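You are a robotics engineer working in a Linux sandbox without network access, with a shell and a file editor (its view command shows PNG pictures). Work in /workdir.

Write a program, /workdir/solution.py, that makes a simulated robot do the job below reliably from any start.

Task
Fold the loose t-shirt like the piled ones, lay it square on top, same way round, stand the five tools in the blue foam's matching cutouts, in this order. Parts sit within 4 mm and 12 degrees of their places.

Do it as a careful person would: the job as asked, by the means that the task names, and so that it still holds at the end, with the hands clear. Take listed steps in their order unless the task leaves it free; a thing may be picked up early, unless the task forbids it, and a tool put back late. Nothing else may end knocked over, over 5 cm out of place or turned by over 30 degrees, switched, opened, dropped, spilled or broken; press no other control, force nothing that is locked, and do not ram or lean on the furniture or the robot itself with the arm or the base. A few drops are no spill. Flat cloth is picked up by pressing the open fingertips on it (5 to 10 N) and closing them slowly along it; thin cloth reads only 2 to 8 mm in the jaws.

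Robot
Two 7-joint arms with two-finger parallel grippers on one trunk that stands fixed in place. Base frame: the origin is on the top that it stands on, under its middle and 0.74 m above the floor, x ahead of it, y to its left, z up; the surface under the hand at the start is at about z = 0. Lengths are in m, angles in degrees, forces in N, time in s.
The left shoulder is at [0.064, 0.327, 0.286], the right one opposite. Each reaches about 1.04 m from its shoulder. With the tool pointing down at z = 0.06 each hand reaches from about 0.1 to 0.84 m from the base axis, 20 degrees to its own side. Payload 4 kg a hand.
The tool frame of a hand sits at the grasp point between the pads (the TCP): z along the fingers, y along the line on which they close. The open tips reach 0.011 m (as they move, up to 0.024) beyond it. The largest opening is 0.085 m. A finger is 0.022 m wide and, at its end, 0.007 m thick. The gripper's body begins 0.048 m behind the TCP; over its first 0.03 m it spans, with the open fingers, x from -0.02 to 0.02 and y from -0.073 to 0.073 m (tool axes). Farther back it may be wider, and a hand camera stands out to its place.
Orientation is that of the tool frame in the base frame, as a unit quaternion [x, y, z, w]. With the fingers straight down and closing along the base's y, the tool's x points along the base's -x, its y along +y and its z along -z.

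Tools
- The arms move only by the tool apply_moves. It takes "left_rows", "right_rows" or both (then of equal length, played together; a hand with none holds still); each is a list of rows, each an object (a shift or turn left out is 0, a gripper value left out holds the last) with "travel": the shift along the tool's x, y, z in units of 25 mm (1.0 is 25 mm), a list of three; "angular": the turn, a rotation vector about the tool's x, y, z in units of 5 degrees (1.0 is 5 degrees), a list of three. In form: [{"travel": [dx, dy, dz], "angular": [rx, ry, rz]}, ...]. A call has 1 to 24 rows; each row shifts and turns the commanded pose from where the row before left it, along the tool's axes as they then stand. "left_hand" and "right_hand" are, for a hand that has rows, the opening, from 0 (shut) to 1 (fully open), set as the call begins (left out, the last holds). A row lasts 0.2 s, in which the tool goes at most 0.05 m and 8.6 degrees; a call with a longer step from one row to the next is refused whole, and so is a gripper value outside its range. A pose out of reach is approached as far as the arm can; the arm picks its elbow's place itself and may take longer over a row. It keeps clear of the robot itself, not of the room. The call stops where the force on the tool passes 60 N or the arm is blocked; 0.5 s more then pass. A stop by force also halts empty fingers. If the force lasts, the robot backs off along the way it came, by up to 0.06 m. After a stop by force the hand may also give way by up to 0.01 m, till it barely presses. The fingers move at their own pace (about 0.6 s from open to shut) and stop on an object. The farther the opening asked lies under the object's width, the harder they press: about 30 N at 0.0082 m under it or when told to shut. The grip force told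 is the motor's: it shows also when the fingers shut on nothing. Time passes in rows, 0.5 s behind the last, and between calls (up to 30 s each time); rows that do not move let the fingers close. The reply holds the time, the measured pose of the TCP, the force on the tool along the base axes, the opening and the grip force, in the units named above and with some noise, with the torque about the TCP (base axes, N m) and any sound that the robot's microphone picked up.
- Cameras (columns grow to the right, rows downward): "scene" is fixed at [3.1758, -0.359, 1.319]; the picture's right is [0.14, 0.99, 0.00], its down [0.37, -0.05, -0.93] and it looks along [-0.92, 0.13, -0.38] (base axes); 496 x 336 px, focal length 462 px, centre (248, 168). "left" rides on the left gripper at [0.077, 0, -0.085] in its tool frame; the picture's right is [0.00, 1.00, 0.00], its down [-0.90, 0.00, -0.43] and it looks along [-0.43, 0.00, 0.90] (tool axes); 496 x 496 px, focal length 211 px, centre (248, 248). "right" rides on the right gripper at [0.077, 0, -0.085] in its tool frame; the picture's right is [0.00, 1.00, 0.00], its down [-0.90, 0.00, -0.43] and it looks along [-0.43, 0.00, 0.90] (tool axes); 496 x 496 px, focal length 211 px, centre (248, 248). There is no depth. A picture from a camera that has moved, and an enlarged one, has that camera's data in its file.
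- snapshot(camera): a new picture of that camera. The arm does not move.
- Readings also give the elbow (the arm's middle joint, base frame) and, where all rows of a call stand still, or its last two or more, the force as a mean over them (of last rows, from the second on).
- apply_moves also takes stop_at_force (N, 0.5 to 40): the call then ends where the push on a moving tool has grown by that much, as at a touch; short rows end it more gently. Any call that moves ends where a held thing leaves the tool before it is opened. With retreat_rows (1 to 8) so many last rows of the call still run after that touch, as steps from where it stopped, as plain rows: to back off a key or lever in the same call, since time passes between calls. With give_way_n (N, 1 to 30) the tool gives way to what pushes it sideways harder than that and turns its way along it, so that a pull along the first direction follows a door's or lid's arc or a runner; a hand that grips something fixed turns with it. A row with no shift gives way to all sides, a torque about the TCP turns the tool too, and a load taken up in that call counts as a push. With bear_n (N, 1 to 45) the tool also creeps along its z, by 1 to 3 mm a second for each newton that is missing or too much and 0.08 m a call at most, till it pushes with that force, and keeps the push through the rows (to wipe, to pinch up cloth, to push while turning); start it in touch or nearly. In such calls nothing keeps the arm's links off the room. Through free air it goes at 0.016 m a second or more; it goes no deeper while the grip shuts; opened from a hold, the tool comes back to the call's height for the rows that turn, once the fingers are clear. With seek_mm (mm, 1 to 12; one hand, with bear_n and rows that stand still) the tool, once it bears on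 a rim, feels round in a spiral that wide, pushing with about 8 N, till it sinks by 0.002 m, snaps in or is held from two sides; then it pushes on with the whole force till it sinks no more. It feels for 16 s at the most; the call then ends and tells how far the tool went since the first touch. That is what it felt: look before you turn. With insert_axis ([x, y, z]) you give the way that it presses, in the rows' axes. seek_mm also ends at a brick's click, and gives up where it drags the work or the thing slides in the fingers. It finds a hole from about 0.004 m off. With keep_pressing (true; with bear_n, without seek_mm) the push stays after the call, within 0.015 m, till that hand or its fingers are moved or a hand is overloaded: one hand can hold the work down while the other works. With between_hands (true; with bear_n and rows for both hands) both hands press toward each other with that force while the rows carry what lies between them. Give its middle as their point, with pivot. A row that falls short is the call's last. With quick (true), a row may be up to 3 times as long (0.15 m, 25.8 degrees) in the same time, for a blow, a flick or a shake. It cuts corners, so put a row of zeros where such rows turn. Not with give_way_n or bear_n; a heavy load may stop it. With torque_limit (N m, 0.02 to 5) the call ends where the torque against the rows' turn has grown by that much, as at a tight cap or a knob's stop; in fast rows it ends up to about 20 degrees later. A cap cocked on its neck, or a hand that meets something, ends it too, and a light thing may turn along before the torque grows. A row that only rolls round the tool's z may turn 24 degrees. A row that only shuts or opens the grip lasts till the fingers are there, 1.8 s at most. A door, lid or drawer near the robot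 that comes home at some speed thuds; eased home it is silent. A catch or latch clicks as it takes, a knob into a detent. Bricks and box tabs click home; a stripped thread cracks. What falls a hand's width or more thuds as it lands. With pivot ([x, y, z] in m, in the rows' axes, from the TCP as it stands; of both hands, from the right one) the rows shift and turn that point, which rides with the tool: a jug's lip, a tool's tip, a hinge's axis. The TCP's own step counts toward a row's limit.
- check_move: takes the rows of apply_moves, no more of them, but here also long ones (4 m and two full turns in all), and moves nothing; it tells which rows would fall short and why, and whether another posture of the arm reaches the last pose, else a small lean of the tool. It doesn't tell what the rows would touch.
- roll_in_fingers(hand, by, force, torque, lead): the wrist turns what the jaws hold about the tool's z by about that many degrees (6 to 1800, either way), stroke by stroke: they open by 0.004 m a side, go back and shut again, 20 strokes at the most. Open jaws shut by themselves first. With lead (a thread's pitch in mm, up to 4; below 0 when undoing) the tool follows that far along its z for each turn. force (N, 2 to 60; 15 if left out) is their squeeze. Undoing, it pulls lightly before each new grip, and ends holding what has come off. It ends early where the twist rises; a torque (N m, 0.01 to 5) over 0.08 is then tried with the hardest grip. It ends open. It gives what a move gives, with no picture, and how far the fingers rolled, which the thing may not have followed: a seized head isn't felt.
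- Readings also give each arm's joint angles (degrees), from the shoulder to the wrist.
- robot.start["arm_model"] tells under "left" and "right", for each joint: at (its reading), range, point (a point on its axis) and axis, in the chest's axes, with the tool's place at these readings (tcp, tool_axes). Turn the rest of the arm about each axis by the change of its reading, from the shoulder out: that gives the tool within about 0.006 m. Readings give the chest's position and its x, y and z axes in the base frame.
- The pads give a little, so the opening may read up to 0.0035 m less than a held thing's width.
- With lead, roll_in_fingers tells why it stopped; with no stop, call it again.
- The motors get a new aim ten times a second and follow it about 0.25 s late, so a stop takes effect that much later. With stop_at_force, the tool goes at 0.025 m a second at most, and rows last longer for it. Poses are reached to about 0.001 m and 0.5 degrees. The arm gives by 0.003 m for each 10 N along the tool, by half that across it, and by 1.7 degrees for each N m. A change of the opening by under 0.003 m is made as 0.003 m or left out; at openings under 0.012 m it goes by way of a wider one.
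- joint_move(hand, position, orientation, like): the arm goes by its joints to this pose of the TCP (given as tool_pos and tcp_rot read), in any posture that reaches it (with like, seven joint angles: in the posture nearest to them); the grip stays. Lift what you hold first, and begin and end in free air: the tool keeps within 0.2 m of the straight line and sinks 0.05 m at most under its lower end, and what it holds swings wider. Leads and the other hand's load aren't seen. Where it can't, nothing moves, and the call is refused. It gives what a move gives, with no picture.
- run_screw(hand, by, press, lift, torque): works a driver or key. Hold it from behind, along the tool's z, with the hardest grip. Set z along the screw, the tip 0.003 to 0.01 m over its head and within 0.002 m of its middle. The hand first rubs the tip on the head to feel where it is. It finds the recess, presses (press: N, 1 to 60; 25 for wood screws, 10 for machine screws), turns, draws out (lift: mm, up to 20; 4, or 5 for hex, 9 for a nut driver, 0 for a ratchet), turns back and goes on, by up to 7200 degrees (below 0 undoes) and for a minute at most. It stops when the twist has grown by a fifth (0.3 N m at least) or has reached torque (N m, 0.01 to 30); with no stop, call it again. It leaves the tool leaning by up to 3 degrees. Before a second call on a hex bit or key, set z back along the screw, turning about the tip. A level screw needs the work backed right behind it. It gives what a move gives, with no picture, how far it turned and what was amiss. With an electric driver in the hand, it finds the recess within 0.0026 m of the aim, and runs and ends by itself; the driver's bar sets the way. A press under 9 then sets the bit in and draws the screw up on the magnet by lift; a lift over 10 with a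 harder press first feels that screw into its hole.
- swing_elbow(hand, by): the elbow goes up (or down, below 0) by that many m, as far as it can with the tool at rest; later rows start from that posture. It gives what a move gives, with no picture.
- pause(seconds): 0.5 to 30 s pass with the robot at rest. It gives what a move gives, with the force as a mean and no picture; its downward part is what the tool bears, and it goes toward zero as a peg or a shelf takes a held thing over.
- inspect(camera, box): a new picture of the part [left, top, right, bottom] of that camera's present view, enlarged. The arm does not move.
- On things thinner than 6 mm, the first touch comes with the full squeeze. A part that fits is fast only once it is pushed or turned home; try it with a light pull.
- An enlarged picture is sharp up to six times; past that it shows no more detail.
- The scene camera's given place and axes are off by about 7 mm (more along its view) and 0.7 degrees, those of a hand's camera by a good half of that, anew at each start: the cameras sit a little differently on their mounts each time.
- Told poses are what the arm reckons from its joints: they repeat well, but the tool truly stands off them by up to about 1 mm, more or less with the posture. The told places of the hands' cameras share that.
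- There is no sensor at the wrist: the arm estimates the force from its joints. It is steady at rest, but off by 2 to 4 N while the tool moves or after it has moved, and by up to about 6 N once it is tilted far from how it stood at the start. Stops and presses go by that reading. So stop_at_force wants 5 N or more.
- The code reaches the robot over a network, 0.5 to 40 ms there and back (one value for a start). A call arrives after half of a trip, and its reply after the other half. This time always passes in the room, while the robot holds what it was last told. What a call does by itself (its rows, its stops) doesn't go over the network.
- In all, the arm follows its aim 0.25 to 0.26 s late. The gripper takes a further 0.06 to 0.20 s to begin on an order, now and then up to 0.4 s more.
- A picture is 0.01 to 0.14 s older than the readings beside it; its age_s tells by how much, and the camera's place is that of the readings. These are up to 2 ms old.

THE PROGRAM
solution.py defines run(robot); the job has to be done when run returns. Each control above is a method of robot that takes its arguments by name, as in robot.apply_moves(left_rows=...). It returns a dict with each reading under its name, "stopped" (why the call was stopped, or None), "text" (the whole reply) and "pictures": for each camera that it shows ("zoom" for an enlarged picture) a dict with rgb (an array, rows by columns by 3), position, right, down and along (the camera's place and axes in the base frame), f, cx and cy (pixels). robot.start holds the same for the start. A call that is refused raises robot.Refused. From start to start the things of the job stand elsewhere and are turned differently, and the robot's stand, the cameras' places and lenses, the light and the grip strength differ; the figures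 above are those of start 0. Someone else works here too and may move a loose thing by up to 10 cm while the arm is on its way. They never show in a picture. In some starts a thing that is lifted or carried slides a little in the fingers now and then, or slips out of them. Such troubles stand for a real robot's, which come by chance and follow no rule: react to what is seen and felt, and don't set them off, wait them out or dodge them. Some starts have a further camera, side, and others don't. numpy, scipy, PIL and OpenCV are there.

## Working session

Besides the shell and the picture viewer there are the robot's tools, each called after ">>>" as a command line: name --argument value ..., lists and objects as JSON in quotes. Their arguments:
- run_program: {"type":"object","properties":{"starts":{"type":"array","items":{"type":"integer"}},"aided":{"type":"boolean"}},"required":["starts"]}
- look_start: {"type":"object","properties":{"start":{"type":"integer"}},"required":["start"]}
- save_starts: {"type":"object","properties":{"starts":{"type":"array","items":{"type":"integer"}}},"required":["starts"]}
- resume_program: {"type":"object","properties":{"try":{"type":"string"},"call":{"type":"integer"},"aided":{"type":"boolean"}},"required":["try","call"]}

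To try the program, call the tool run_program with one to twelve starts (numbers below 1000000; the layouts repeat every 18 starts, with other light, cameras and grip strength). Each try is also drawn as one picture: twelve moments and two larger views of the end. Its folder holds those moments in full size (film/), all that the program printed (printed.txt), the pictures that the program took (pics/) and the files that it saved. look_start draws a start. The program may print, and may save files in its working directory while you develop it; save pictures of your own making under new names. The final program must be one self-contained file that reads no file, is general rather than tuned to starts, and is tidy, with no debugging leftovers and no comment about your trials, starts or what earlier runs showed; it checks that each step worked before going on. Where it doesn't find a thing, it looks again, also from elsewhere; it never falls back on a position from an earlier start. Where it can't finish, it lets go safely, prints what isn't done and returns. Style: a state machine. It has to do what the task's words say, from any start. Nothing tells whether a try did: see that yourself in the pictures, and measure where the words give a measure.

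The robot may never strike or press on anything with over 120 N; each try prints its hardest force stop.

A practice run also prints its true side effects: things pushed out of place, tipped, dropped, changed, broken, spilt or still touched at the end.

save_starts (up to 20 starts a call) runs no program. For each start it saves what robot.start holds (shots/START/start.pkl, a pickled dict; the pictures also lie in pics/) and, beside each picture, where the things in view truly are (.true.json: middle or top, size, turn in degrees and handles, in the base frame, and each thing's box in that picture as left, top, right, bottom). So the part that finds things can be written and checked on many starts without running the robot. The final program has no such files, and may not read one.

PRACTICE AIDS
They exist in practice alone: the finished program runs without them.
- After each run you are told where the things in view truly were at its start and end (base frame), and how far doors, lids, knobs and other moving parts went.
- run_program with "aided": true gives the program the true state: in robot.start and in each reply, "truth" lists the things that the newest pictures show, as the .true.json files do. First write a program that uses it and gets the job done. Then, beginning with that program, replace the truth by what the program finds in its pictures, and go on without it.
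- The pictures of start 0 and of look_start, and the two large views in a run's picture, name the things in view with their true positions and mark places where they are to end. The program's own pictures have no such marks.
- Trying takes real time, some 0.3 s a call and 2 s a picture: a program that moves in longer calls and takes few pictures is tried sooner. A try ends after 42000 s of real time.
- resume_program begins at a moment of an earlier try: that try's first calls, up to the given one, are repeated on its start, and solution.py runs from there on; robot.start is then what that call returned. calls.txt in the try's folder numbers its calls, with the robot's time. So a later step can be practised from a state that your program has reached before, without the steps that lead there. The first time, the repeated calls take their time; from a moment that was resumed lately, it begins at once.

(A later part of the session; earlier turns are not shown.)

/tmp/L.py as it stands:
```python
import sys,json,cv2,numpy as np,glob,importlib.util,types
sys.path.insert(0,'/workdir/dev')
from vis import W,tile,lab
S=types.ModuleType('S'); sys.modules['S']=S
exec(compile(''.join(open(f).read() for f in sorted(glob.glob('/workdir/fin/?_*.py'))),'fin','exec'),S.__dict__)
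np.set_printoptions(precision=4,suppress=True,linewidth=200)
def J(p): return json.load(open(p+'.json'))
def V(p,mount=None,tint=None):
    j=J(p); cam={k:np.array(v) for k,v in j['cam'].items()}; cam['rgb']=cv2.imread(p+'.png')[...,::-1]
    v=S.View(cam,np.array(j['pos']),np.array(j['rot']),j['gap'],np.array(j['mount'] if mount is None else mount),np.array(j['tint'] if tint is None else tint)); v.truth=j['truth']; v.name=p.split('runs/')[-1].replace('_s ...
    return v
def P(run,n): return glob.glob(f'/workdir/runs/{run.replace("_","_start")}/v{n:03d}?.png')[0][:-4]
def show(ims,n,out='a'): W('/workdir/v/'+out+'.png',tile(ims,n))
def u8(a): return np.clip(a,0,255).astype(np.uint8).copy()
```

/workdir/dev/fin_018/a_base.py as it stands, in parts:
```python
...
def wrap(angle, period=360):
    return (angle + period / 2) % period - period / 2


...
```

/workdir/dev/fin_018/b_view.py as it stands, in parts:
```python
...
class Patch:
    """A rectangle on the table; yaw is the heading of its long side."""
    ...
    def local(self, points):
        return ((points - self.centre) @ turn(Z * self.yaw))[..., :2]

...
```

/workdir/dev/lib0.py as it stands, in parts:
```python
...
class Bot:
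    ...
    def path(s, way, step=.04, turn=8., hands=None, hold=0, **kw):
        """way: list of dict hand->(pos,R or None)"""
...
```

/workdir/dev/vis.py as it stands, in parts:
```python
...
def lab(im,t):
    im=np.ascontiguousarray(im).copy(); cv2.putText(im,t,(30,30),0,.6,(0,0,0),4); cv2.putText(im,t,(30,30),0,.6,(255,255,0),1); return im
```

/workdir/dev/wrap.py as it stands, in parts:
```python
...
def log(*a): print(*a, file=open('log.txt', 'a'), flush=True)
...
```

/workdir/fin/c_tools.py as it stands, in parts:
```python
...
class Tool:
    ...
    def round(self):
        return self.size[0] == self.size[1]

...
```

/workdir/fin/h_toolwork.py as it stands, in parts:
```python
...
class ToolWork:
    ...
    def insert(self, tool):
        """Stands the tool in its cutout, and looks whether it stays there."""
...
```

>>> run_program --starts '[0,1,3,4,7,9,13,14,43,187,15,8]' --aided true

```text
start 0: the program ran to its end; ended at 885 s after 558 calls; force stops 0; side effects: none; picture: runs/019_start0/film.png
truly, at the start (base frame, m): crew t-shirt middle [0.321, 0.264, 0.014], its own corners (two of the hem, then the upper outer ends) [[0.545, 0.089, 0.002], [0.534, 0.462, 0.002], [0.201, 0.527, 0.009], [0.228, 0.046, 0.002]], the middle of its top edge [0.18, 0.267, 0.002], 43% lying open; earplug jar middle [0.512, -0.211, 0.029], turned -73.0 degrees; pocket tape middle [0.372, -0.279, 0.017], turned -153.0 degrees; pocket level middle [0.533, 0.0, 0.017], turned -116.0 degrees; lockout padlock middle [0.523, 0.572, 0.038], turned -47.0 degrees; penlight middle [0.568, 0.453, 0.036], turned -56.0 degrees; tool foam middle [0.31, -0.105, 0.011], turned 90.0 degrees
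truly, at the end (base frame, m): crew t-shirt middle [0.282, 0.725, 0.053], its own corners (two of the hem, then the upper outer ends) [[0.225, 0.615, 0.057], [0.165, 0.714, 0.041], [0.207, 0.673, 0.04], [0.233, 0.77, 0.056]], the middle of its top edge [0.123, 0.73, 0.042], 26% lying open; earplug jar middle [0.274, -0.161, 0.037], turned -48.0 degrees; pocket tape middle [0.275, -0.062, 0.025], turned -90.0 degrees; pocket level middle [0.352, -0.074, 0.025], turned 90.0 degrees; lockout padlock middle [0.352, -0.169, 0.046], turned -91.0 degrees; penlight middle [0.316, -0.119, 0.044], turned -172.0 degrees; folded crew t-shirt middle [0.276, 0.728, 0.029], turned 90.0 degrees; folded crew t-shirt middle [0.264, 0.734, 0.009], turned 88.0 degrees; tool foam middle [0.308, -0.107, 0.011], turned 90.0 degrees
stand_tools: the fingers came down on something at the level
Done.

start 1: the program ran to its end; ended at 924 s after 560 calls; force stops 0; side effects: none; picture: runs/019_start1/film.png
truly, at the start (base frame, m): crew t-shirt middle [0.29, 0.254, 0.014], its own corners (two of the hem, then the upper outer ends) [[0.511, 0.074, 0.002], [0.508, 0.447, 0.002], [0.176, 0.519, 0.009], [0.19, 0.04, 0.002]], the middle of its top edge [0.15, 0.26, 0.002], 43% lying open; earplug jar middle [0.517, 0.015, 0.029], turned 106.0 degrees; pocket tape middle [0.437, -0.173, 0.017], turned -29.0 degrees; pocket level middle [0.53, -0.127, 0.017], turned 63.0 degrees; lockout padlock middle [0.52, 0.694, 0.038], turned 84.0 degrees; penlight middle [0.449, 0.565, 0.036], turned -87.0 degrees; tool foam middle [0.31, -0.105, 0.011], turned 90.0 degrees; folded crew t-shirt middle [0.184, 0.75, 0.029], turned 107.0 degrees; folded crew t-shirt middle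 [0.18, 0.757, 0.009], turned 105.0 degrees
truly, at the end (base frame, m): crew t-shirt middle [0.198, 0.757, 0.051], its own corners (two of the hem, then the upper outer ends) [[0.099, 0.684, 0.053], [0.067, 0.732, 0.041], [0.185, 0.694, 0.04], [0.135, 0.79, 0.051]], the middle of its top edge [0.039, 0.702, 0.044], 27% lying open; earplug jar middle [0.277, -0.163, 0.037], turned 77.0 degrees; pocket tape middle [0.28, -0.061, 0.025], turned 90.0 degrees; pocket level middle [0.358, -0.071, 0.025], turned -90.0 degrees; lockout padlock middle [0.356, -0.168, 0.046], turned -90.0 degrees; penlight middle [0.32, -0.118, 0.044], turned -128.0 degrees; folded crew t-shirt middle [0.184, 0.748, 0.029], turned 109.0 degrees; folded crew t-shirt middle [0.176, 0.752, 0.009], turned 107.0 degrees; tool foam middle [0.311, -0.107, 0.011], turned 90.0 degrees
Done.

start 3: the program ran to its end; ended at 892 s after 552 calls; force stops 0; side effects: none; picture: runs/019_start3/film.png
truly, at the start (base frame, m): crew t-shirt middle [0.305, 0.265, 0.014], its own corners (two of the hem, then the upper outer ends) [[0.529, 0.09, 0.002], [0.519, 0.462, 0.002], [0.186, 0.528, 0.009], [0.21, 0.049, 0.002]], the middle of its top edge [0.165, 0.269, 0.002], 43% lying open; earplug jar middle [0.505, -0.003, 0.029], turned -124.0 degrees; pocket tape middle [0.441, -0.139, 0.017], turned -144.0 degrees; pocket level middle [0.491, -0.251, 0.017], turned -78.0 degrees; lockout padlock middle [0.526, 0.75, 0.038], turned 37.0 degrees; penlight middle [0.553, 0.56, 0.036], turned -159.0 degrees; tool foam middle [0.31, -0.105, 0.011], turned 90.0 degrees; folded crew t-shirt middle [0.252, 0.723, 0.029], turned 97.0 degrees; folded crew t-shirt middle [0.248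, 0.724, 0.009], turned 94.0 degrees
truly, at the end (base frame, m): crew t-shirt middle [0.269, 0.723, 0.049], its own corners (two of the hem, then the upper outer ends) [[0.12, 0.67, 0.041], [0.147, 0.769, 0.041], [0.218, 0.69, 0.04], [0.217, 0.78, 0.048]], the middle of its top edge [0.085, 0.708, 0.041], 30% lying open; earplug jar middle [0.277, -0.161, 0.037], turned 53.0 degrees; pocket tape middle [0.28, -0.061, 0.025], turned -90.0 degrees; pocket level middle [0.357, -0.07, 0.025], turned 90.0 degrees; lockout padlock middle [0.356, -0.165, 0.046], turned -90.0 degrees; penlight middle [0.319, -0.118, 0.044], turned 166.0 degrees; folded crew t-shirt middle [0.25, 0.71, 0.029], turned 92.0 degrees; folded crew t-shirt middle [0.24, 0.714, 0.009], turned 90.0 degrees; tool foam middle [0.311, -0.105, 0.011], turned 90.0 degrees
Done.

start 4: the program ran to its end; ended at 971 s after 601 calls; force stops 0; side effects: none; picture: runs/019_start4/film.png
truly, at the start (base frame, m): crew t-shirt middle [0.334, 0.236, 0.014], its own corners (two of the hem, then the upper outer ends) [[0.556, 0.059, 0.002], [0.55, 0.432, 0.002], [0.218, 0.501, 0.009], [0.237, 0.022, 0.002]], the middle of its top edge [0.194, 0.242, 0.002], 43% lying open; earplug jar middle [0.51, -0.178, 0.029], turned -92.0 degrees; pocket tape middle [0.521, 0.01, 0.017], turned 177.0 degrees; pocket level middle [0.471, -0.103, 0.017], turned 10.0 degrees; lockout padlock middle [0.549, 0.55, 0.038], turned -110.0 degrees; penlight middle [0.516, 0.757, 0.036], turned -87.0 degrees; tool foam middle [0.31, -0.105, 0.011], turned 90.0 degrees; folded crew t-shirt middle [0.25, 0.735, 0.029], turned 78.0 degrees; folded crew t-shirt middle [0.248, 0.741, 0.009], turned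 75.0 degrees
truly, at the end (base frame, m): crew t-shirt middle [0.257, 0.727, 0.049], its own corners (two of the hem, then the upper outer ends) [[0.086, 0.696, 0.048], [0.128, 0.807, 0.041], [0.21, 0.698, 0.041], [0.209, 0.794, 0.049]], the middle of its top edge [0.096, 0.763, 0.044], 28% lying open; earplug jar middle [0.279, -0.16, 0.037], turned -72.0 degrees; pocket tape middle [0.279, -0.061, 0.025], turned 91.0 degrees; pocket level middle [0.356, -0.071, 0.025], turned 90.0 degrees; lockout padlock middle [0.356, -0.165, 0.046], turned 90.0 degrees; penlight middle [0.318, -0.116, 0.044], turned 127.0 degrees; folded crew t-shirt middle [0.246, 0.728, 0.029], turned 75.0 degrees; folded crew t-shirt middle [0.24, 0.733, 0.009], turned 74.0 degrees; tool foam middle [0.311, -0.106, 0.011], turned 90.0 degrees
stand_tools: the level is not in the fingers
Done.

start 7: the program ran to its end; ended at 958 s after 596 calls; force stops 0; side effects: none; picture: runs/019_start7/film.png
truly, at the start (base frame, m): crew t-shirt middle [0.296, 0.257, 0.014], its own corners (two of the hem, then the upper outer ends) [[0.525, 0.089, 0.002], [0.504, 0.461, 0.002], [0.17, 0.517, 0.009], [0.207, 0.039, 0.002]], the middle of its top edge [0.155, 0.257, 0.002], 42% lying open; earplug jar middle [0.428, -0.117, 0.029], turned 90.0 degrees; pocket tape middle [0.445, -0.213, 0.017], turned 85.0 degrees; pocket level middle [0.538, -0.21, 0.017], turned 75.0 degrees; lockout padlock middle [0.491, 0.652, 0.038], turned -177.0 degrees; penlight middle [0.526, 0.58, 0.036], turned -131.0 degrees; tool foam middle [0.31, -0.105, 0.011], turned 90.0 degrees
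truly, at the end (base frame, m): crew t-shirt middle [0.195, 0.746, 0.05], its own corners (two of the hem, then the upper outer ends) [[0.029, 0.735, 0.05], [0.057, 0.783, 0.041], [0.142, 0.692, 0.04], [0.149, 0.808, 0.049]], the middle of its top edge [0.035, 0.789, 0.044], 28% lying open; earplug jar middle [0.278, -0.16, 0.037], turned 91.0 degrees; pocket tape middle [0.279, -0.06, 0.025], turned 90.0 degrees; pocket level middle [0.357, -0.071, 0.025], turned -90.0 degrees; lockout padlock middle [0.357, -0.163, 0.046], turned 91.0 degrees; penlight middle [0.321, -0.115, 0.044], turned 101.0 degrees; folded crew t-shirt middle [0.185, 0.75, 0.029], turned 78.0 degrees; folded crew t-shirt middle [0.177, 0.759, 0.009], turned 77.0 degrees; tool foam middle [0.312, -0.105, 0.011], turned 90.0 degrees
park_tools: the level is not in the fingers
stand_tools: stopped in row 4 (right hand): the held thing left the tool; the commanded pose is now the measured one
Done.

start 9: the program ran to its end; ended at 1072 s after 705 calls; force stops 0; side effects: ck torch on the floor; picture: runs/019_start9/film.png
truly, at the start (base frame, m): crew t-shirt middle [0.355, 0.238, 0.014], its own corners (two of the hem, then the upper outer ends) [[0.583, 0.068, 0.002], [0.564, 0.44, 0.002], [0.23, 0.498, 0.009], [0.264, 0.02, 0.002]], the middle of its top edge [0.214, 0.239, 0.002], 43% lying open; earplug jar middle [0.466, -0.135, 0.029], turned -81.0 degrees; pocket tape middle [0.436, 0.02, 0.017], turned 53.0 degrees; pocket level middle [0.556, -0.048, 0.017], turned 32.0 degrees; lockout padlock middle [0.437, 0.489, 0.038], turned -10.0 degrees; penlight middle [0.566, 0.612, 0.036], turned -45.0 degrees; tool foam middle [0.31, -0.105, 0.011],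 turned 90.0 degrees
truly, at the end (base frame, m): crew t-shirt middle [0.27, 0.756, 0.051], its own corners (two of the hem, then the upper outer ends) [[0.139, 0.718, 0.051], [0.107, 0.828, 0.043], [0.183, 0.699, 0.04], [0.212, 0.795, 0.05]], the middle of its top edge [0.103, 0.728, 0.047], 28% lying open; earplug jar middle [0.277, -0.161, 0.037], turned -68.0 degrees; pocket tape middle [0.28, -0.06, 0.025], turned 91.0 degrees; pocket level middle [0.358, -0.07, 0.025], turned 90.0 degrees; lockout padlock middle [0.357, -0.164, 0.046], turned -90.0 degrees; penlight middle [0.756, 0.543, -0.726], turned 100.0 degrees; folded crew t-shirt middle [0.272, 0.754, 0.029], turned 96.0 degrees; folded crew t-shirt middle [0.264, 0.748, 0.009], turned 95.0 degrees; tool foam middle [0.311, -0.105, 0.011], turned 90.0 degrees
stand_tools: the fingers came down on something at the penlight
stand_tools: the padlock does not go into its cutout
stand_tools: the fingers came down on something at the penlight
stand_tools: the fingers came down on something at the penlight
stand_tools: the fingers came down on something at the penlight
stand_tools: the fingers came down on something at the penlight
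stand_tools: stopped in row 6 (left hand): the held thing left the tool; the commanded pose is now the measured one
stand_tools: stopped in row 15 (left hand): the held thing left the tool; the commanded pose is now the measured one
stand_tools: the penlight is not in view
stand_tools: the penlight is not in view
Not done: standing all tools in the foam

start 13: the program ran to its end; ended at 877 s after 559 calls; force stops 0; side effects: none; picture: runs/019_start13/film.png
truly, at the start (base frame, m): crew t-shirt middle [0.321, 0.264, 0.014], its own corners (two of the hem, then the upper outer ends) [[0.545, 0.089, 0.002], [0.534, 0.462, 0.002], [0.201, 0.527, 0.009], [0.228, 0.047, 0.002]], the middle of its top edge [0.18, 0.267, 0.002], 43% lying open; earplug jar middle [0.526, -0.016, 0.029], turned -36.0 degrees; pocket tape middle [0.434, -0.145, 0.017], turned -72.0 degrees; pocket level middle [0.463, -0.017, 0.017], turned 82.0 degrees; lockout padlock middle [0.478, 0.505, 0.038], turned 67.0 degrees; penlight middle [0.552, 0.534, 0.036], turned 32.0 degrees; tool foam middle [0.31, -0.105, 0.011], turned 90.0 degrees
truly, at the end (base frame, m): crew t-shirt middle [0.215, 0.735, 0.05], its own corners (two of the hem, then the upper outer ends) [[0.097, 0.675, 0.044], [0.102, 0.73, 0.041], [0.186, 0.67, 0.04], [0.143, 0.772, 0.049]], the middle of its top edge [0.035, 0.689, 0.041], 29% lying open; earplug jar middle [0.276, -0.161, 0.037], turned -39.0 degrees; pocket tape middle [0.278, -0.061, 0.025], turned 90.0 degrees; pocket level middle [0.358, -0.07, 0.025], turned 90.0 degrees; lockout padlock middle [0.357, -0.165, 0.046], turned -91.0 degrees; penlight middle [0.319, -0.117, 0.044], turned 1.0 degrees; folded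 crew t-shirt middle [0.198, 0.726, 0.029], turned 102.0 degrees; folded crew t-shirt middle [0.189, 0.723, 0.009], turned 101.0 degrees; tool foam middle [0.312, -0.105, 0.011], turned 90.0 degrees
park_tools: the tape is not in the fingers
stand_tools: the jar does not go into its cutout
Done.

start 14: the program ran to its end; ended at 948 s after 579 calls; force stops 0; side effects: none; picture: runs/019_start14/film.png
truly, at the start (base frame, m): crew t-shirt middle [0.346, 0.255, 0.014], its own corners (two of the hem, then the upper outer ends) [[0.578, 0.09, 0.002], [0.552, 0.461, 0.002], [0.216, 0.513, 0.009], [0.261, 0.035, 0.002]], the middle of its top edge [0.206, 0.253, 0.002], 43% lying open; earplug jar middle [0.443, -0.061, 0.029], turned -67.0 degrees; pocket tape middle [0.507, -0.203, 0.017], turned 142.0 degrees; pocket level middle [0.33, -0.29, 0.017], turned 54.0 degrees; lockout padlock middle [0.547, 0.753, 0.038], turned -163.0 degrees; penlight middle [0.574, 0.635, 0.036], turned 110.0 degrees; tool foam middle [0.31, -0.105, 0.011], turned 90.0 degrees; folded crew t-shirt middle [0.275, 0.765, 0.029], turned 101.0 degrees; folded crew t-shirt middle [0.271, 0.765, 0.009], turned 98.0 degrees
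truly, at the end (base frame, m): crew t-shirt middle [0.287, 0.771, 0.049], its own corners (two of the hem, then the upper outer ends) [[0.147, 0.681, 0.041], [0.15, 0.782, 0.04], [0.249, 0.722, 0.04], [0.216, 0.806, 0.048]], the middle of its top edge [0.114, 0.736, 0.041], 30% lying open; earplug jar middle [0.277, -0.161, 0.037], turned -65.0 degrees; pocket tape middle [0.28, -0.06, 0.025], turned -90.0 degrees; pocket level middle [0.357, -0.069, 0.025], turned -90.0 degrees; lockout padlock middle [0.357, -0.165, 0.046], turned 90.0 degrees; penlight middle [0.319, -0.116, 0.044], turned 69.0 degrees; folded crew t-shirt middle [0.274, 0.76, 0.029], turned 102.0 degrees; folded crew t-shirt middle [0.265, 0.757, 0.009], turned 100.0 degrees; tool foam middle [0.311, -0.105, 0.011], turned 90.0 degrees
Done.

start 43: the program ran to its end; ended at 838 s after 538 calls; force stops 0; side effects: none; picture: runs/019_start43/film.png
truly, at the start (base frame, m): crew t-shirt middle [0.296, 0.257, 0.014], its own corners (two of the hem, then the upper outer ends) [[0.525, 0.089, 0.002], [0.504, 0.461, 0.002], [0.17, 0.517, 0.009], [0.207, 0.039, 0.002]], the middle of its top edge [0.155, 0.257, 0.002], 42% lying open; earplug jar middle [0.428, -0.117, 0.029], turned 90.0 degrees; pocket tape middle [0.445, -0.213, 0.017], turned 85.0 degrees; pocket level middle [0.538, -0.21, 0.017], turned 75.0 degrees; lockout padlock middle [0.491, 0.652, 0.038], turned -177.0 degrees; penlight middle [0.526, 0.58, 0.036], turned -131.0 degrees; tool foam middle [0.31, -0.105, 0.011], turned 90.0 degrees
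truly, at the end (base frame, m): crew t-shirt middle [0.207, 0.756, 0.05], its own corners (two of the hem, then the upper outer ends) [[0.044, 0.728, 0.041], [0.1, 0.792, 0.041], [0.143, 0.717, 0.04], [0.159, 0.824, 0.049]], the middle of its top edge [0.031, 0.797, 0.041], 29% lying open; earplug jar middle [0.276, -0.158, 0.037], turned 98.0 degrees; pocket tape middle [0.28, -0.058, 0.025], turned 90.0 degrees; pocket level middle [0.357, -0.07, 0.025], turned 89.0 degrees; lockout padlock middle [0.355, -0.164, 0.046], turned 89.0 degrees; penlight middle [0.32, -0.118, 0.044], turned -169.0 degrees; folded crew t-shirt middle [0.187, 0.755, 0.029], turned 78.0 degrees; folded crew t-shirt middle [0.18, 0.764, 0.009], turned 76.0 degrees; tool foam middle [0.311, -0.104, 0.011], turned 90.0 degrees
Done.

start 187: the program ran to its end; ended at 876 s after 542 calls; force stops 0; side effects: none; picture: runs/019_start187/film.png
truly, at the start (base frame, m): crew t-shirt middle [0.296, 0.257, 0.014], its own corners (two of the hem, then the upper outer ends) [[0.525, 0.089, 0.002], [0.504, 0.461, 0.002], [0.17, 0.517, 0.009], [0.207, 0.039, 0.002]], the middle of its top edge [0.155, 0.257, 0.002], 42% lying open; earplug jar middle [0.428, -0.117, 0.029], turned 90.0 degrees; pocket tape middle [0.445, -0.213, 0.017], turned 85.0 degrees; pocket level middle [0.538, -0.21, 0.017], turned 75.0 degrees; lockout padlock middle [0.491, 0.652, 0.038], turned -177.0 degrees; penlight middle [0.526, 0.58, 0.036], turned -131.0 degrees; tool foam middle [0.31, -0.105, 0.011], turned 90.0 degrees
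truly, at the end (base frame, m): crew t-shirt middle [0.192, 0.739, 0.051], its own corners (two of the hem, then the upper outer ends) [[0.053, 0.757, 0.041], [0.067, 0.791, 0.041], [0.124, 0.681, 0.041], [0.145, 0.816, 0.05]], the middle of its top edge [0.02, 0.778, 0.041], 28% lying open; earplug jar middle [0.273, -0.158, 0.037], turned 99.0 degrees; pocket tape middle [0.278, -0.058, 0.025], turned 89.0 degrees; pocket level middle [0.354, -0.068, 0.025], turned 89.0 degrees; lockout padlock middle [0.354, -0.163, 0.046], turned 89.0 degrees; penlight middle [0.317, -0.116, 0.044], turned -169.0 degrees; folded crew t-shirt middle [0.182, 0.746, 0.029], turned 77.0 degrees; folded crew t-shirt middle [0.175, 0.755, 0.009], turned 76.0 degrees; tool foam middle [0.309, -0.103, 0.011], turned 89.0 degrees
Done.

start 15: the program ran to its end; ended at 847 s after 503 calls; force stops 0; side effects: none; picture: runs/019_start15/film.png
truly, at the start (base frame, m): crew t-shirt middle [0.321, 0.264, 0.014], its own corners (two of the hem, then the upper outer ends) [[0.545, 0.089, 0.002], [0.534, 0.462, 0.002], [0.201, 0.527, 0.009], [0.228, 0.046, 0.002]], the middle of its top edge [0.18, 0.267, 0.002], 43% lying open; earplug jar middle [0.478, 0.037, 0.029], turned 25.0 degrees; pocket tape middle [0.433, -0.186, 0.017], turned 179.0 degrees; pocket level middle [0.511, -0.125, 0.017], turned 100.0 degrees; lockout padlock middle [0.56, 0.813, 0.038], turned -114.0 degrees; penlight middle [0.461, 0.478, 0.036], turned 6.0 degrees; tool foam middle [0.31, -0.105, 0.011], turned 90.0 degrees
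truly, at the end (base frame, m): crew t-shirt middle [0.283, 0.75, 0.051], its own corners (two of the hem, then the upper outer ends) [[0.251, 0.675, 0.059], [0.144, 0.763, 0.041], [0.262, 0.703, 0.04], [0.224, 0.771, 0.057]], the middle of its top edge [0.129, 0.708, 0.051], 28% lying open; earplug jar middle [0.275, -0.161, 0.037], turned -7.0 degrees; pocket tape middle [0.279, -0.061, 0.025], turned -90.0 degrees; pocket level middle [0.355, -0.07, 0.025], turned 90.0 degrees; lockout padlock middle [0.353, -0.165, 0.046], turned 90.0 degrees; penlight middle [0.318, -0.118, 0.044], turned -104.0 degrees; folded crew t-shirt middle [0.269, 0.742, 0.029], turned 104.0 degrees; folded crew t-shirt middle [0.26, 0.741, 0.009], turned 102.0 degrees; tool foam middle [0.31, -0.106, 0.011], turned 90.0 degrees
Done.

start 8: the program ran to its end; ended at 891 s after 556 calls; force stops 0; side effects: none; picture: runs/019_start8/film.png
truly, at the start (base frame, m): crew t-shirt middle [0.297, 0.247, 0.014], its own corners (two of the hem, then the upper outer ends) [[0.524, 0.075, 0.002], [0.509, 0.447, 0.002], [0.175, 0.509, 0.009], [0.205, 0.03, 0.002]], the middle of its top edge [0.157, 0.249, 0.002], 42% lying open; earplug jar middle [0.502, -0.027, 0.029], turned 12.0 degrees; pocket tape middle [0.494, -0.192, 0.017], turned 167.0 degrees; pocket level middle [0.502, 0.041, 0.017], turned -17.0 degrees; lockout padlock middle [0.536, 0.744, 0.038], turned 67.0 degrees; penlight middle [0.535, 0.644, 0.036], turned 132.0 degrees; tool foam middle [0.31, -0.105, 0.011], turned 90.0 degrees
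truly, at the end (base frame, m): crew t-shirt middle [0.236, 0.755, 0.049], its own corners (two of the hem, then the upper outer ends) [[0.072, 0.698, 0.041], [0.117, 0.805, 0.041], [0.177, 0.725, 0.04], [0.177, 0.805, 0.048]], the middle of its top edge [0.059, 0.759, 0.041], 30% lying open; earplug jar middle [0.275, -0.161, 0.037], turned -4.0 degrees; pocket tape middle [0.277, -0.06, 0.025], turned -90.0 degrees; pocket level middle [0.353, -0.069, 0.025], turned 90.0 degrees; lockout padlock middle [0.353, -0.166, 0.046], turned -90.0 degrees; penlight middle [0.318, -0.118, 0.044], turned 2.0 degrees; folded crew t-shirt middle [0.215, 0.748, 0.029], turned 88.0 degrees; folded crew t-shirt middle [0.205, 0.757, 0.009], turned 85.0 degrees; tool foam middle [0.309, -0.105, 0.011], turned 90.0 degrees
stand_tools: stopped in row 8 (right hand): the held thing left the tool; the commanded pose is now the measured one
stand_tools: the padlock does not go into its cutout
Done.
```

```bash
cd /workdir; cat > /tmp/tr.py <<'E'
import sys,re; sys.path.insert(0,'/tmp')
from L import *
rows=[]
for d in sorted(glob.glob(f'/workdir/runs/{sys.argv[1]}_start*')):
    L=open(d+'/log.txt').read().split('\n')
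    for k,l in enumerate(L):
        m=re.match(r'   T (trial (\d) (\d+) v\d+|packet|patted|end) (\{.*)',l)
        if not m: continue
        t=eval(m[4]); sl=[x for x in L[:k+2] if x.startswith('   slabs')][-1]; s=eval(sl[9:])[0]
        if m[1]=='end': print('   end',t['top_z']); continue
        p=S.Patch(np.array(s['centre']),S.wrap(s['yaw']-90+87,180)-87,.372,.286)
        c=[(*(p.local(np.array(c))*1000).round().astype(int).tolist(),int(c[2]*1000)) for c in t['corners']]
        print(d[-8:],m[1][:9].ljust(9),'top',t['top_z'],'mid',(p.local(np.array(t['centre']))*1000).round(),'neck',(p.local(np.array(t['neck']))*1000).round(),c)
        if m[2]: rows.append((int(m[3]),int(m[2]),t['top_z'],*c[2]))
    print('   pats',[l.split()[-1] for l in L if l.startswith('   PAT')])
r=np.array(rows)
for v in sorted(set(r[:,0])): print(v,len(r[r[:,0]==v]),r[r[:,0]==v][:,2:].mean(0),r[r[:,0]==v][:,2:].std(0))
for v in sorted(set(r[:,1])): print('i',v,r[r[:,1]==v][:,2:].mean(0))
E
python3 /tmp/tr.py 019
```

```text
9_start0 trial 0 0 top 0.103 mid [21.  5.] neck [-145.   -2.] [(-139, -125, 80), (153, -130, 52), (169, 138, 51), (-129, 148, 47)]
9_start0 trial 1 1 top 0.106 mid [19.  7.] neck [-148.   -1.] [(-142, -123, 80), (151, -129, 50), (174, 123, 45), (-132, 157, 49)]
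9_start0 trial 2 2 top 0.107 mid [20. -0.] neck [-147.    0.] [(-141, -125, 79), (153, -128, 50), (171, 106, 54), (-136, 146, 55)]
9_start0 trial 3 3 top 0.105 mid [23. -3.] neck [-145.    2.] [(-140, -125, 79), (151, -128, 48), (173, 100, 51), (-132, 141, 43)]
9_start0 trial 4 4 top 0.09 mid [ 8. -4.] neck [-150.   -1.] [(-141, -124, 81), (153, -124, 51), (157, 82, 60), (-145, 146, 56)]
9_start0 packet    top 0.089 mid [ 7. -3.] neck [-151.    1.] [(-140, -137, 73), (149, -129, 44), (156, 86, 60), (-146, 147, 52)]
9_start0 patted    top 0.088 mid [ 7. -2.] neck [-152.    1.] [(-139, -138, 73), (148, -134, 56), (156, 88, 60), (-147, 150, 43)]
   end 0.088
   pats ['0.089', '0.089', '0.089', '0.088', '0.088', '0.088']
9_start1 trial 0 1 top 0.087 mid [18.  5.] neck [-148.    0.] [(-126, -131, 67), (167, -119, 44), (165, 137, 66), (-141, 154, 56)]
9_start1 trial 1 2 top 0.091 mid [18.  4.] neck [-150.    0.] [(-125, -132, 69), (163, -124, 44), (175, 119, 80), (-141, 140, 60)]
9_start1 trial 2 3 top 0.092 mid [18. -1.] neck [-149.    3.] [(-126, -129, 69), (165, -122, 42), (171, 105, 74), (-143, 132, 57)]
9_start1 trial 3 4 top 0.082 mid [ 4. -1.] neck [-155.   -7.] [(-127, -132, 71), (163, -124, 43), (160, 89, 57), (-157, 139, 62)]
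9_start1 trial 4 0 top 0.099 mid [17.  3.] neck [-148.    0.] [(-129, -130, 69), (163, -125, 44), (168, 107, 76), (-137, 144, 54)]
9_start1 packet    top 0.098 mid [17.  4.] neck [-151.    2.] [(-132, -136, 60), (162, -134, 59), (168, 107, 76), (-136, 145, 54)]
9_start1 patted    top 0.08 mid [17.  4.] neck [-152.    4.] [(-132, -136, 59), (163, -139, 53), (166, 113, 65), (-137, 147, 50)]
   end 0.081
   pats ['0.089', '0.08', '0.08', '0.08', '0.08', '0.08']
_start13 trial 0 2 top 0.097 mid [18.  0.] neck [-165.   -2.] [(-160, -125, 72), (182, -113, 63), (169, 123, 75), (-152, 144, 51)]
_start13 trial 1 4 top 0.081 mid [ 4. -0.] neck [-170.   -8.] [(-158, -125, 74), (181, -113, 62), (178, 84, 54), (-169, 143, 58)]
_start13 trial 2 1 top 0.082 mid [18.  8.] neck [-166.   -3.] [(-159, -125, 73), (182, -115, 62), (188, 140, 57), (-146, 157, 45)]
_start13 trial 3 3 top 0.085 mid [16. -3.] neck [-166.   -3.] [(-159, -124, 72), (181, -114, 62), (185, 102, 75), (-161, 132, 50)]
_start13 trial 4 0 top 0.101 mid [19.  4.] neck [-165.   -4.] [(-158, -126, 69), (182, -114, 60), (160, 133, 63), (-154, 143, 45)]
_start13 packet    top 0.101 mid [19.  4.] neck [-166.   -4.] [(-156, -132, 60), (168, -131, 56), (160, 133, 63), (-154, 143, 45)]
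_start13 patted    top 0.081 mid [19.  4.] neck [-166.   -4.] [(-155, -134, 60), (169, -133, 50), (144, 151, 49), (-154, 143, 45)]
   end 0.083
   pats ['0.086', '0.081', '0.081', '0.081', '0.081', '0.081']
_start14 trial 0 3 top 0.095 mid [16. -4.] neck [-156.    6.] [(-147, -135, 61), (174, -119, 45), (175, 98, 89), (-157, 121, 54)]
_start14 trial 1 0 top 0.098 mid [17.  4.] neck [-158.    8.] [(-145, -135, 61), (173, -122, 47), (166, 116, 47), (-152, 136, 56)]
_start14 trial 2 2 top 0.088 mid [16. -0.] neck [-158.    6.] [(-146, -135, 61), (172, -119, 47), (176, 116, 83), (-148, 142, 52)]
_start14 trial 3 4 top 0.08 mid [ 4. -3.] neck [-161.    4.] [(-148, -135, 61), (174, -114, 64), (173, 76, 57), (-163, 142, 60)]
_start14 trial 4 1 top 0.095 mid [14.  6.] neck [-159.    6.] [(-148, -134, 60), (175, -119, 65), (174, 112, 92), (-151, 148, 60)]
_start14 packet    top 0.094 mid [14.  6.] neck [-161.    7.] [(-149, -140, 49), (175, -125, 65), (174, 113, 91), (-151, 148, 60)]
_start14 patted    top 0.075 mid [15.  7.] neck [-161.    8.] [(-149, -140, 49), (165, -137, 52), (181, 119, 69), (-151, 150, 56)]
   end 0.078
   pats ['0.075', '0.075', '0.075', '0.075', '0.075', '0.075']
_start15 trial 0 1 top 0.103 mid [17.  3.] neck [-143.    0.] [(-134, -135, 64), (160, -127, 46), (172, 125, 52), (-142, 147, 42)]
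_start15 trial 1 2 top 0.098 mid [15. -0.] neck [-143.    2.] [(-140, -130, 73), (158, -126, 46), (160, 121, 62), (-145, 131, 43)]
_start15 trial 2 3 top 0.099 mid [17. -1.] neck [-142.    1.] [(-139, -129, 74), (165, -119, 65), (164, 119, 51), (-133, 136, 50)]
_start15 trial 3 4 top 0.082 mid [ 5. -3.] neck [-147.   -3.] [(-138, -131, 75), (159, -126, 45), (164, 75, 62), (-139, 151, 52)]
_start15 trial 4 0 top 0.088 mid [16.  3.] neck [-145.   -0.] [(-136, -135, 63), (166, -120, 63), (182, 124, 83), (-132, 147, 52)]
_start15 packet    top 0.087 mid [16.  4.] neck [-145.    2.] [(-140, -141, 53), (159, -131, 51), (183, 125, 82), (-132, 148, 51)]
_start15 patted    top 0.078 mid [16.  5.] neck [-144.    2.] [(-140, -142, 52), (161, -135, 57), (180, 130, 74), (-130, 154, 48)]
   end 0.078
   pats ['0.077', '0.077', '0.077', '0.078', '0.078', '0.078']
start187 trial 0 0 top 0.09 mid [12.  1.] neck [-163.   -7.] [(-151, -122, 74), (181, -123, 52), (149, 130, 49), (-152, 146, 51)]
start187 trial 1 2 top 0.079 mid [13.  2.] neck [-162.   -5.] [(-149, -118, 72), (180, -122, 54), (173, 128, 71), (-155, 138, 62)]
start187 trial 2 4 top 0.08 mid [ 3. -6.] neck [-166.  -11.] [(-150, -123, 75), (181, -123, 54), (172, 77, 54), (-163, 141, 55)]
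start187 trial 3 1 top 0.083 mid [14.  7.] neck [-163.   -6.] [(-149, -119, 74), (180, -121, 53), (175, 137, 54), (-147, 157, 44)]
start187 trial 4 3 top 0.082 mid [12. -6.] neck [-164.   -6.] [(-151, -121, 73), (179, -119, 53), (175, 114, 74), (-163, 127, 56)]
start187 packet    top 0.081 mid [12. -5.] neck [-164.   -4.] [(-152, -140, 57), (176, -127, 53), (175, 115, 74), (-163, 128, 55)]
start187 patted    top 0.075 mid [12. -5.] neck [-165.   -4.] [(-152, -141, 55), (166, -137, 51), (176, 121, 60), (-162, 130, 53)]
   end 0.075
   pats ['0.076', '0.075', '0.075', '0.075', '0.075', '0.075']
9_start3 trial 0 2 top 0.084 mid [20.  3.] neck [-164.   -3.] [(-160, -122, 69), (177, -120, 54), (183, 136, 55), (-149, 145, 50)]
9_start3 trial 1 3 top 0.091 mid [18. -4.] neck [-164.   -2.] [(-160, -122, 69), (182, -113, 71), (182, 107, 80), (-155, 134, 50)]
9_start3 trial 2 4 top 0.082 mid [ 8. -3.] neck [-169.  -10.] [(-155, -127, 59), (182, -115, 70), (169, 104, 48), (-165, 141, 63)]
9_start3 trial 3 0 top 0.083 mid [19.  2.] neck [-164.    0.] [(-162, -120, 66), (181, -116, 71), (187, 122, 72), (-150, 145, 47)]
9_start3 trial 4 1 top 0.08 mid [19. 12.] neck [-164.    2.] [(-161, -121, 64), (179, -116, 68), (191, 142, 64), (-146, 160, 42)]
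9_start3 packet    top 0.076 mid [20. 13.] neck [-165.    4.] [(-162, -126, 58), (173, -130, 54), (191, 143, 63), (-146, 160, 42)]
9_start3 patted    top 0.072 mid [20. 13.] neck [-165.    4.] [(-161, -127, 57), (176, -130, 57), (192, 144, 55), (-145, 161, 41)]
   end 0.071
   pats ['0.072', '0.072', '0.072', '0.072', '0.072', '0.072']
9_start4 trial 0 3 top 0.097 mid [10. -5.] neck [-152.   -5.] [(-148, -124, 79), (170, -120, 55), (171, 94, 81), (-143, 135, 51)]
9_start4 trial 1 4 top 0.084 mid [-1. -4.] neck [-158.  -13.] [(-149, -126, 79), (170, -117, 54), (159, 95, 50), (-160, 137, 50)]
9_start4 trial 2 0 top 0.099 mid [10.  0.] neck [-154.   -5.] [(-149, -124, 78), (170, -120, 56), (170, 114, 76), (-157, 130, 52)]
9_start4 trial 3 1 top 0.083 mid [10. 10.] neck [-153.   -5.] [(-146, -126, 68), (169, -117, 55), (171, 147, 68), (-147, 155, 40)]
9_start4 trial 4 2 top 0.089 mid [10.  2.] neck [-154.   -6.] [(-147, -126, 68), (167, -118, 56), (165, 131, 52), (-141, 147, 45)]
9_start4 packet    top 0.089 mid [10.  1.] neck [-154.   -5.] [(-147, -140, 62), (165, -131, 63), (165, 131, 52), (-141, 147, 45)]
9_start4 patted    top 0.079 mid [10.  1.] neck [-154.   -5.] [(-148, -140, 60), (167, -133, 55), (174, 133, 65), (-139, 149, 44)]
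   end 0.078
   pats ['0.08', '0.08', '0.08', '0.08', '0.08', '0.079']
_start43 trial 0 4 top 0.082 mid [ 5. -3.] neck [-164.   -3.] [(-147, -130, 73), (181, -117, 54), (179, 92, 52), (-165, 144, 60)]
_start43 trial 1 1 top 0.1 mid [17.  8.] neck [-159.    6.] [(-148, -124, 72), (179, -120, 57), (173, 128, 91), (-151, 146, 56)]
_start43 trial 2 3 top 0.084 mid [17. -1.] neck [-159.    4.] [(-147, -126, 72), (177, -122, 57), (187, 111, 71), (-157, 130, 58)]
_start43 trial 3 0 top 0.088 mid [17.  5.] neck [-161.    4.] [(-149, -124, 72), (176, -121, 56), (184, 124, 71), (-154, 143, 54)]
_start43 trial 4 2 top 0.09 mid [19.  5.] neck [-160.    6.] [(-147, -124, 71), (174, -122, 56), (182, 130, 67), (-150, 145, 50)]
_start43 packet    top 0.088 mid [20.  5.] neck [-161.    8.] [(-148, -136, 55), (169, -131, 61), (182, 130, 66), (-150, 145, 50)]
_start43 patted    top 0.078 mid [19.  5.] neck [-161.    8.] [(-148, -136, 54), (170, -135, 53), (191, 126, 54), (-148, 149, 47)]
   end 0.079
   pats ['0.078', '0.078', '0.078', '0.078', '0.078', '0.078']
9_start7 trial 0 4 top 0.084 mid [ -1. -11.] neck [-161.    1.] [(-142, -134, 67), (164, -117, 45), (171, 83, 50), (-160, 133, 38)]
9_start7 trial 1 0 top 0.09 mid [10. -0.] neck [-154.    1.] [(-140, -134, 67), (167, -117, 46), (167, 120, 68), (-155, 130, 53)]
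9_start7 trial 2 1 top 0.092 mid [10.  5.] neck [-155.    4.] [(-143, -132, 67), (165, -119, 47), (155, 130, 76), (-153, 150, 48)]
9_start7 trial 3 2 top 0.086 mid [9. 1.] neck [-156.    3.] [(-141, -131, 68), (165, -116, 46), (170, 125, 72), (-158, 134, 52)]
9_start7 trial 4 3 top 0.083 mid [11. -3.] neck [-153.    4.] [(-141, -133, 68), (165, -117, 48), (176, 115, 71), (-150, 132, 58)]
9_start7 packet    top 0.081 mid [11. -3.] neck [-154.    5.] [(-142, -135, 61), (159, -136, 60), (175, 116, 71), (-150, 133, 58)]
9_start7 patted    top 0.075 mid [11. -3.] neck [-154.    5.] [(-142, -135, 61), (159, -138, 56), (175, 119, 61), (-150, 135, 55)]
   end 0.075
   pats ['0.075', '0.075', '0.075', '0.075', '0.075', '0.075']
9_start8 trial 0 3 top 0.097 mid [21. -5.] neck [-152.    2.] [(-138, -126, 49), (179, -118, 56), (180, 106, 79), (-148, 124, 56)]
9_start8 trial 1 0 top 0.097 mid [21.  2.] neck [-154.    4.] [(-140, -124, 48), (179, -119, 57), (184, 105, 87), (-148, 133, 60)]
9_start8 trial 2 2 top 0.1 mid [20. -1.] neck [-154.    2.] [(-140, -126, 47), (177, -117, 55), (174, 106, 75), (-146, 144, 53)]
9_start8 trial 3 4 top 0.083 mid [ 8. -3.] neck [-161.   -1.] [(-140, -124, 47), (178, -117, 55), (169, 87, 49), (-162, 142, 72)]
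9_start8 trial 4 1 top 0.083 mid [21.  7.] neck [-155.    3.] [(-139, -126, 48), (176, -118, 55), (190, 126, 73), (-142, 158, 50)]
9_start8 packet    top 0.083 mid [21.  7.] neck [-156.    5.] [(-146, -130, 60), (168, -132, 66), (190, 126, 73), (-142, 159, 49)]
9_start8 patted    top 0.074 mid [21.  7.] neck [-156.    5.] [(-145, -132, 60), (167, -139, 57), (190, 128, 65), (-142, 159, 50)]
   end 0.076
   pats ['0.079', '0.079', '0.074', '0.074', '0.074', '0.074']
9_start9 trial 0 1 top 0.099 mid [11.  8.] neck [-163.   -5.] [(-150, -132, 70), (179, -113, 63), (166, 131, 75), (-150, 150, 51)]
9_start9 trial 1 3 top 0.088 mid [ 9. -2.] neck [-163.   -6.] [(-152, -130, 68), (179, -113, 63), (149, 128, 74), (-157, 131, 47)]
9_start9 trial 2 0 top 0.105 mid [8. 3.] neck [-164.  -10.] [(-150, -130, 69), (171, -121, 46), (147, 133, 64), (-155, 142, 46)]
9_start9 trial 3 2 top 0.093 mid [9. 3.] neck [-163.   -5.] [(-151, -131, 67), (173, -120, 46), (156, 126, 77), (-150, 148, 46)]
9_start9 trial 4 4 top 0.079 mid [-2.  0.] neck [-170.  -10.] [(-151, -131, 66), (171, -122, 47), (142, 105, 47), (-168, 145, 60)]
9_start9 packet    top 0.078 mid [-3.  1.] neck [-171.   -8.] [(-152, -145, 45), (165, -128, 54), (152, 98, 63), (-169, 147, 51)]
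9_start9 patted    top 0.078 mid [-3.  2.] neck [-171.   -8.] [(-152, -145, 45), (172, -121, 50), (141, 114, 64), (-169, 149, 49)]
   end 0.077
   pats ['0.078', '0.078', '0.078', '0.078', '0.078', '0.078']
0.0 12 [  0.0951 169.4167 122.1667  67.25  ] [ 0.0067 12.6521  9.9485 12.4641]
1.0 12 [  0.0911 174.5    131.5     67.75  ] [ 0.0089 10.2429  9.2331 14.0364]
2.0 12 [  0.0918 171.1667 122.25    68.5833] [ 0.0074  7.6685  8.9454 10.1115]
3.0 12 [  0.0915 174.     108.25    72.5   ] [ 0.007   9.7468  9.2387 10.7432]
4.0 12 [  0.0824 166.0833  87.4167  53.3333] [0.0027 9.9453 9.6562 4.6428]
i 0.0 [  0.0932 170.75   116.0833  64.5   ]
i 1.0 [  0.0919 170.     114.5     67.4167]
i 2.0 [  0.0925 170.3333 113.4167  65.25  ]
i 3.0 [  0.0861 172.25   109.1667  63.75  ]
i 4.0 [  0.0882 171.8333 118.4167  68.5   ]
```

```bash
cd /workdir; cat > /tmp/tv.py <<'E'
import sys,re; sys.path.insert(0,'/tmp')
from L import *
ims=[]; kind=sys.argv[1]
for run in sys.argv[2:]:
    d=f'/workdir/runs/{run.replace("_","_start")}/'
    for f in sorted(glob.glob(d+f'w?{kind}_*.png'),key=lambda f:f[-5]):
        im=cv2.imread(f)[...,::-1]; h,w=im.shape[:2]
        im=im[h//5:-h//6,:-w//8] if kind=='b' else im[:, w//10:-w//10]
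        ims.append(lab(cv2.resize(im,(400,200 if kind=='b' else 340)),run[4:]+' '+f[-9:-4]))
show(ims,5)
E
python3 /tmp/tv.py b 019_0 019_1 019_3 019_4 019_7 019_9 019_13 019_14 019_43 019_187
```

```text
(no output)
```

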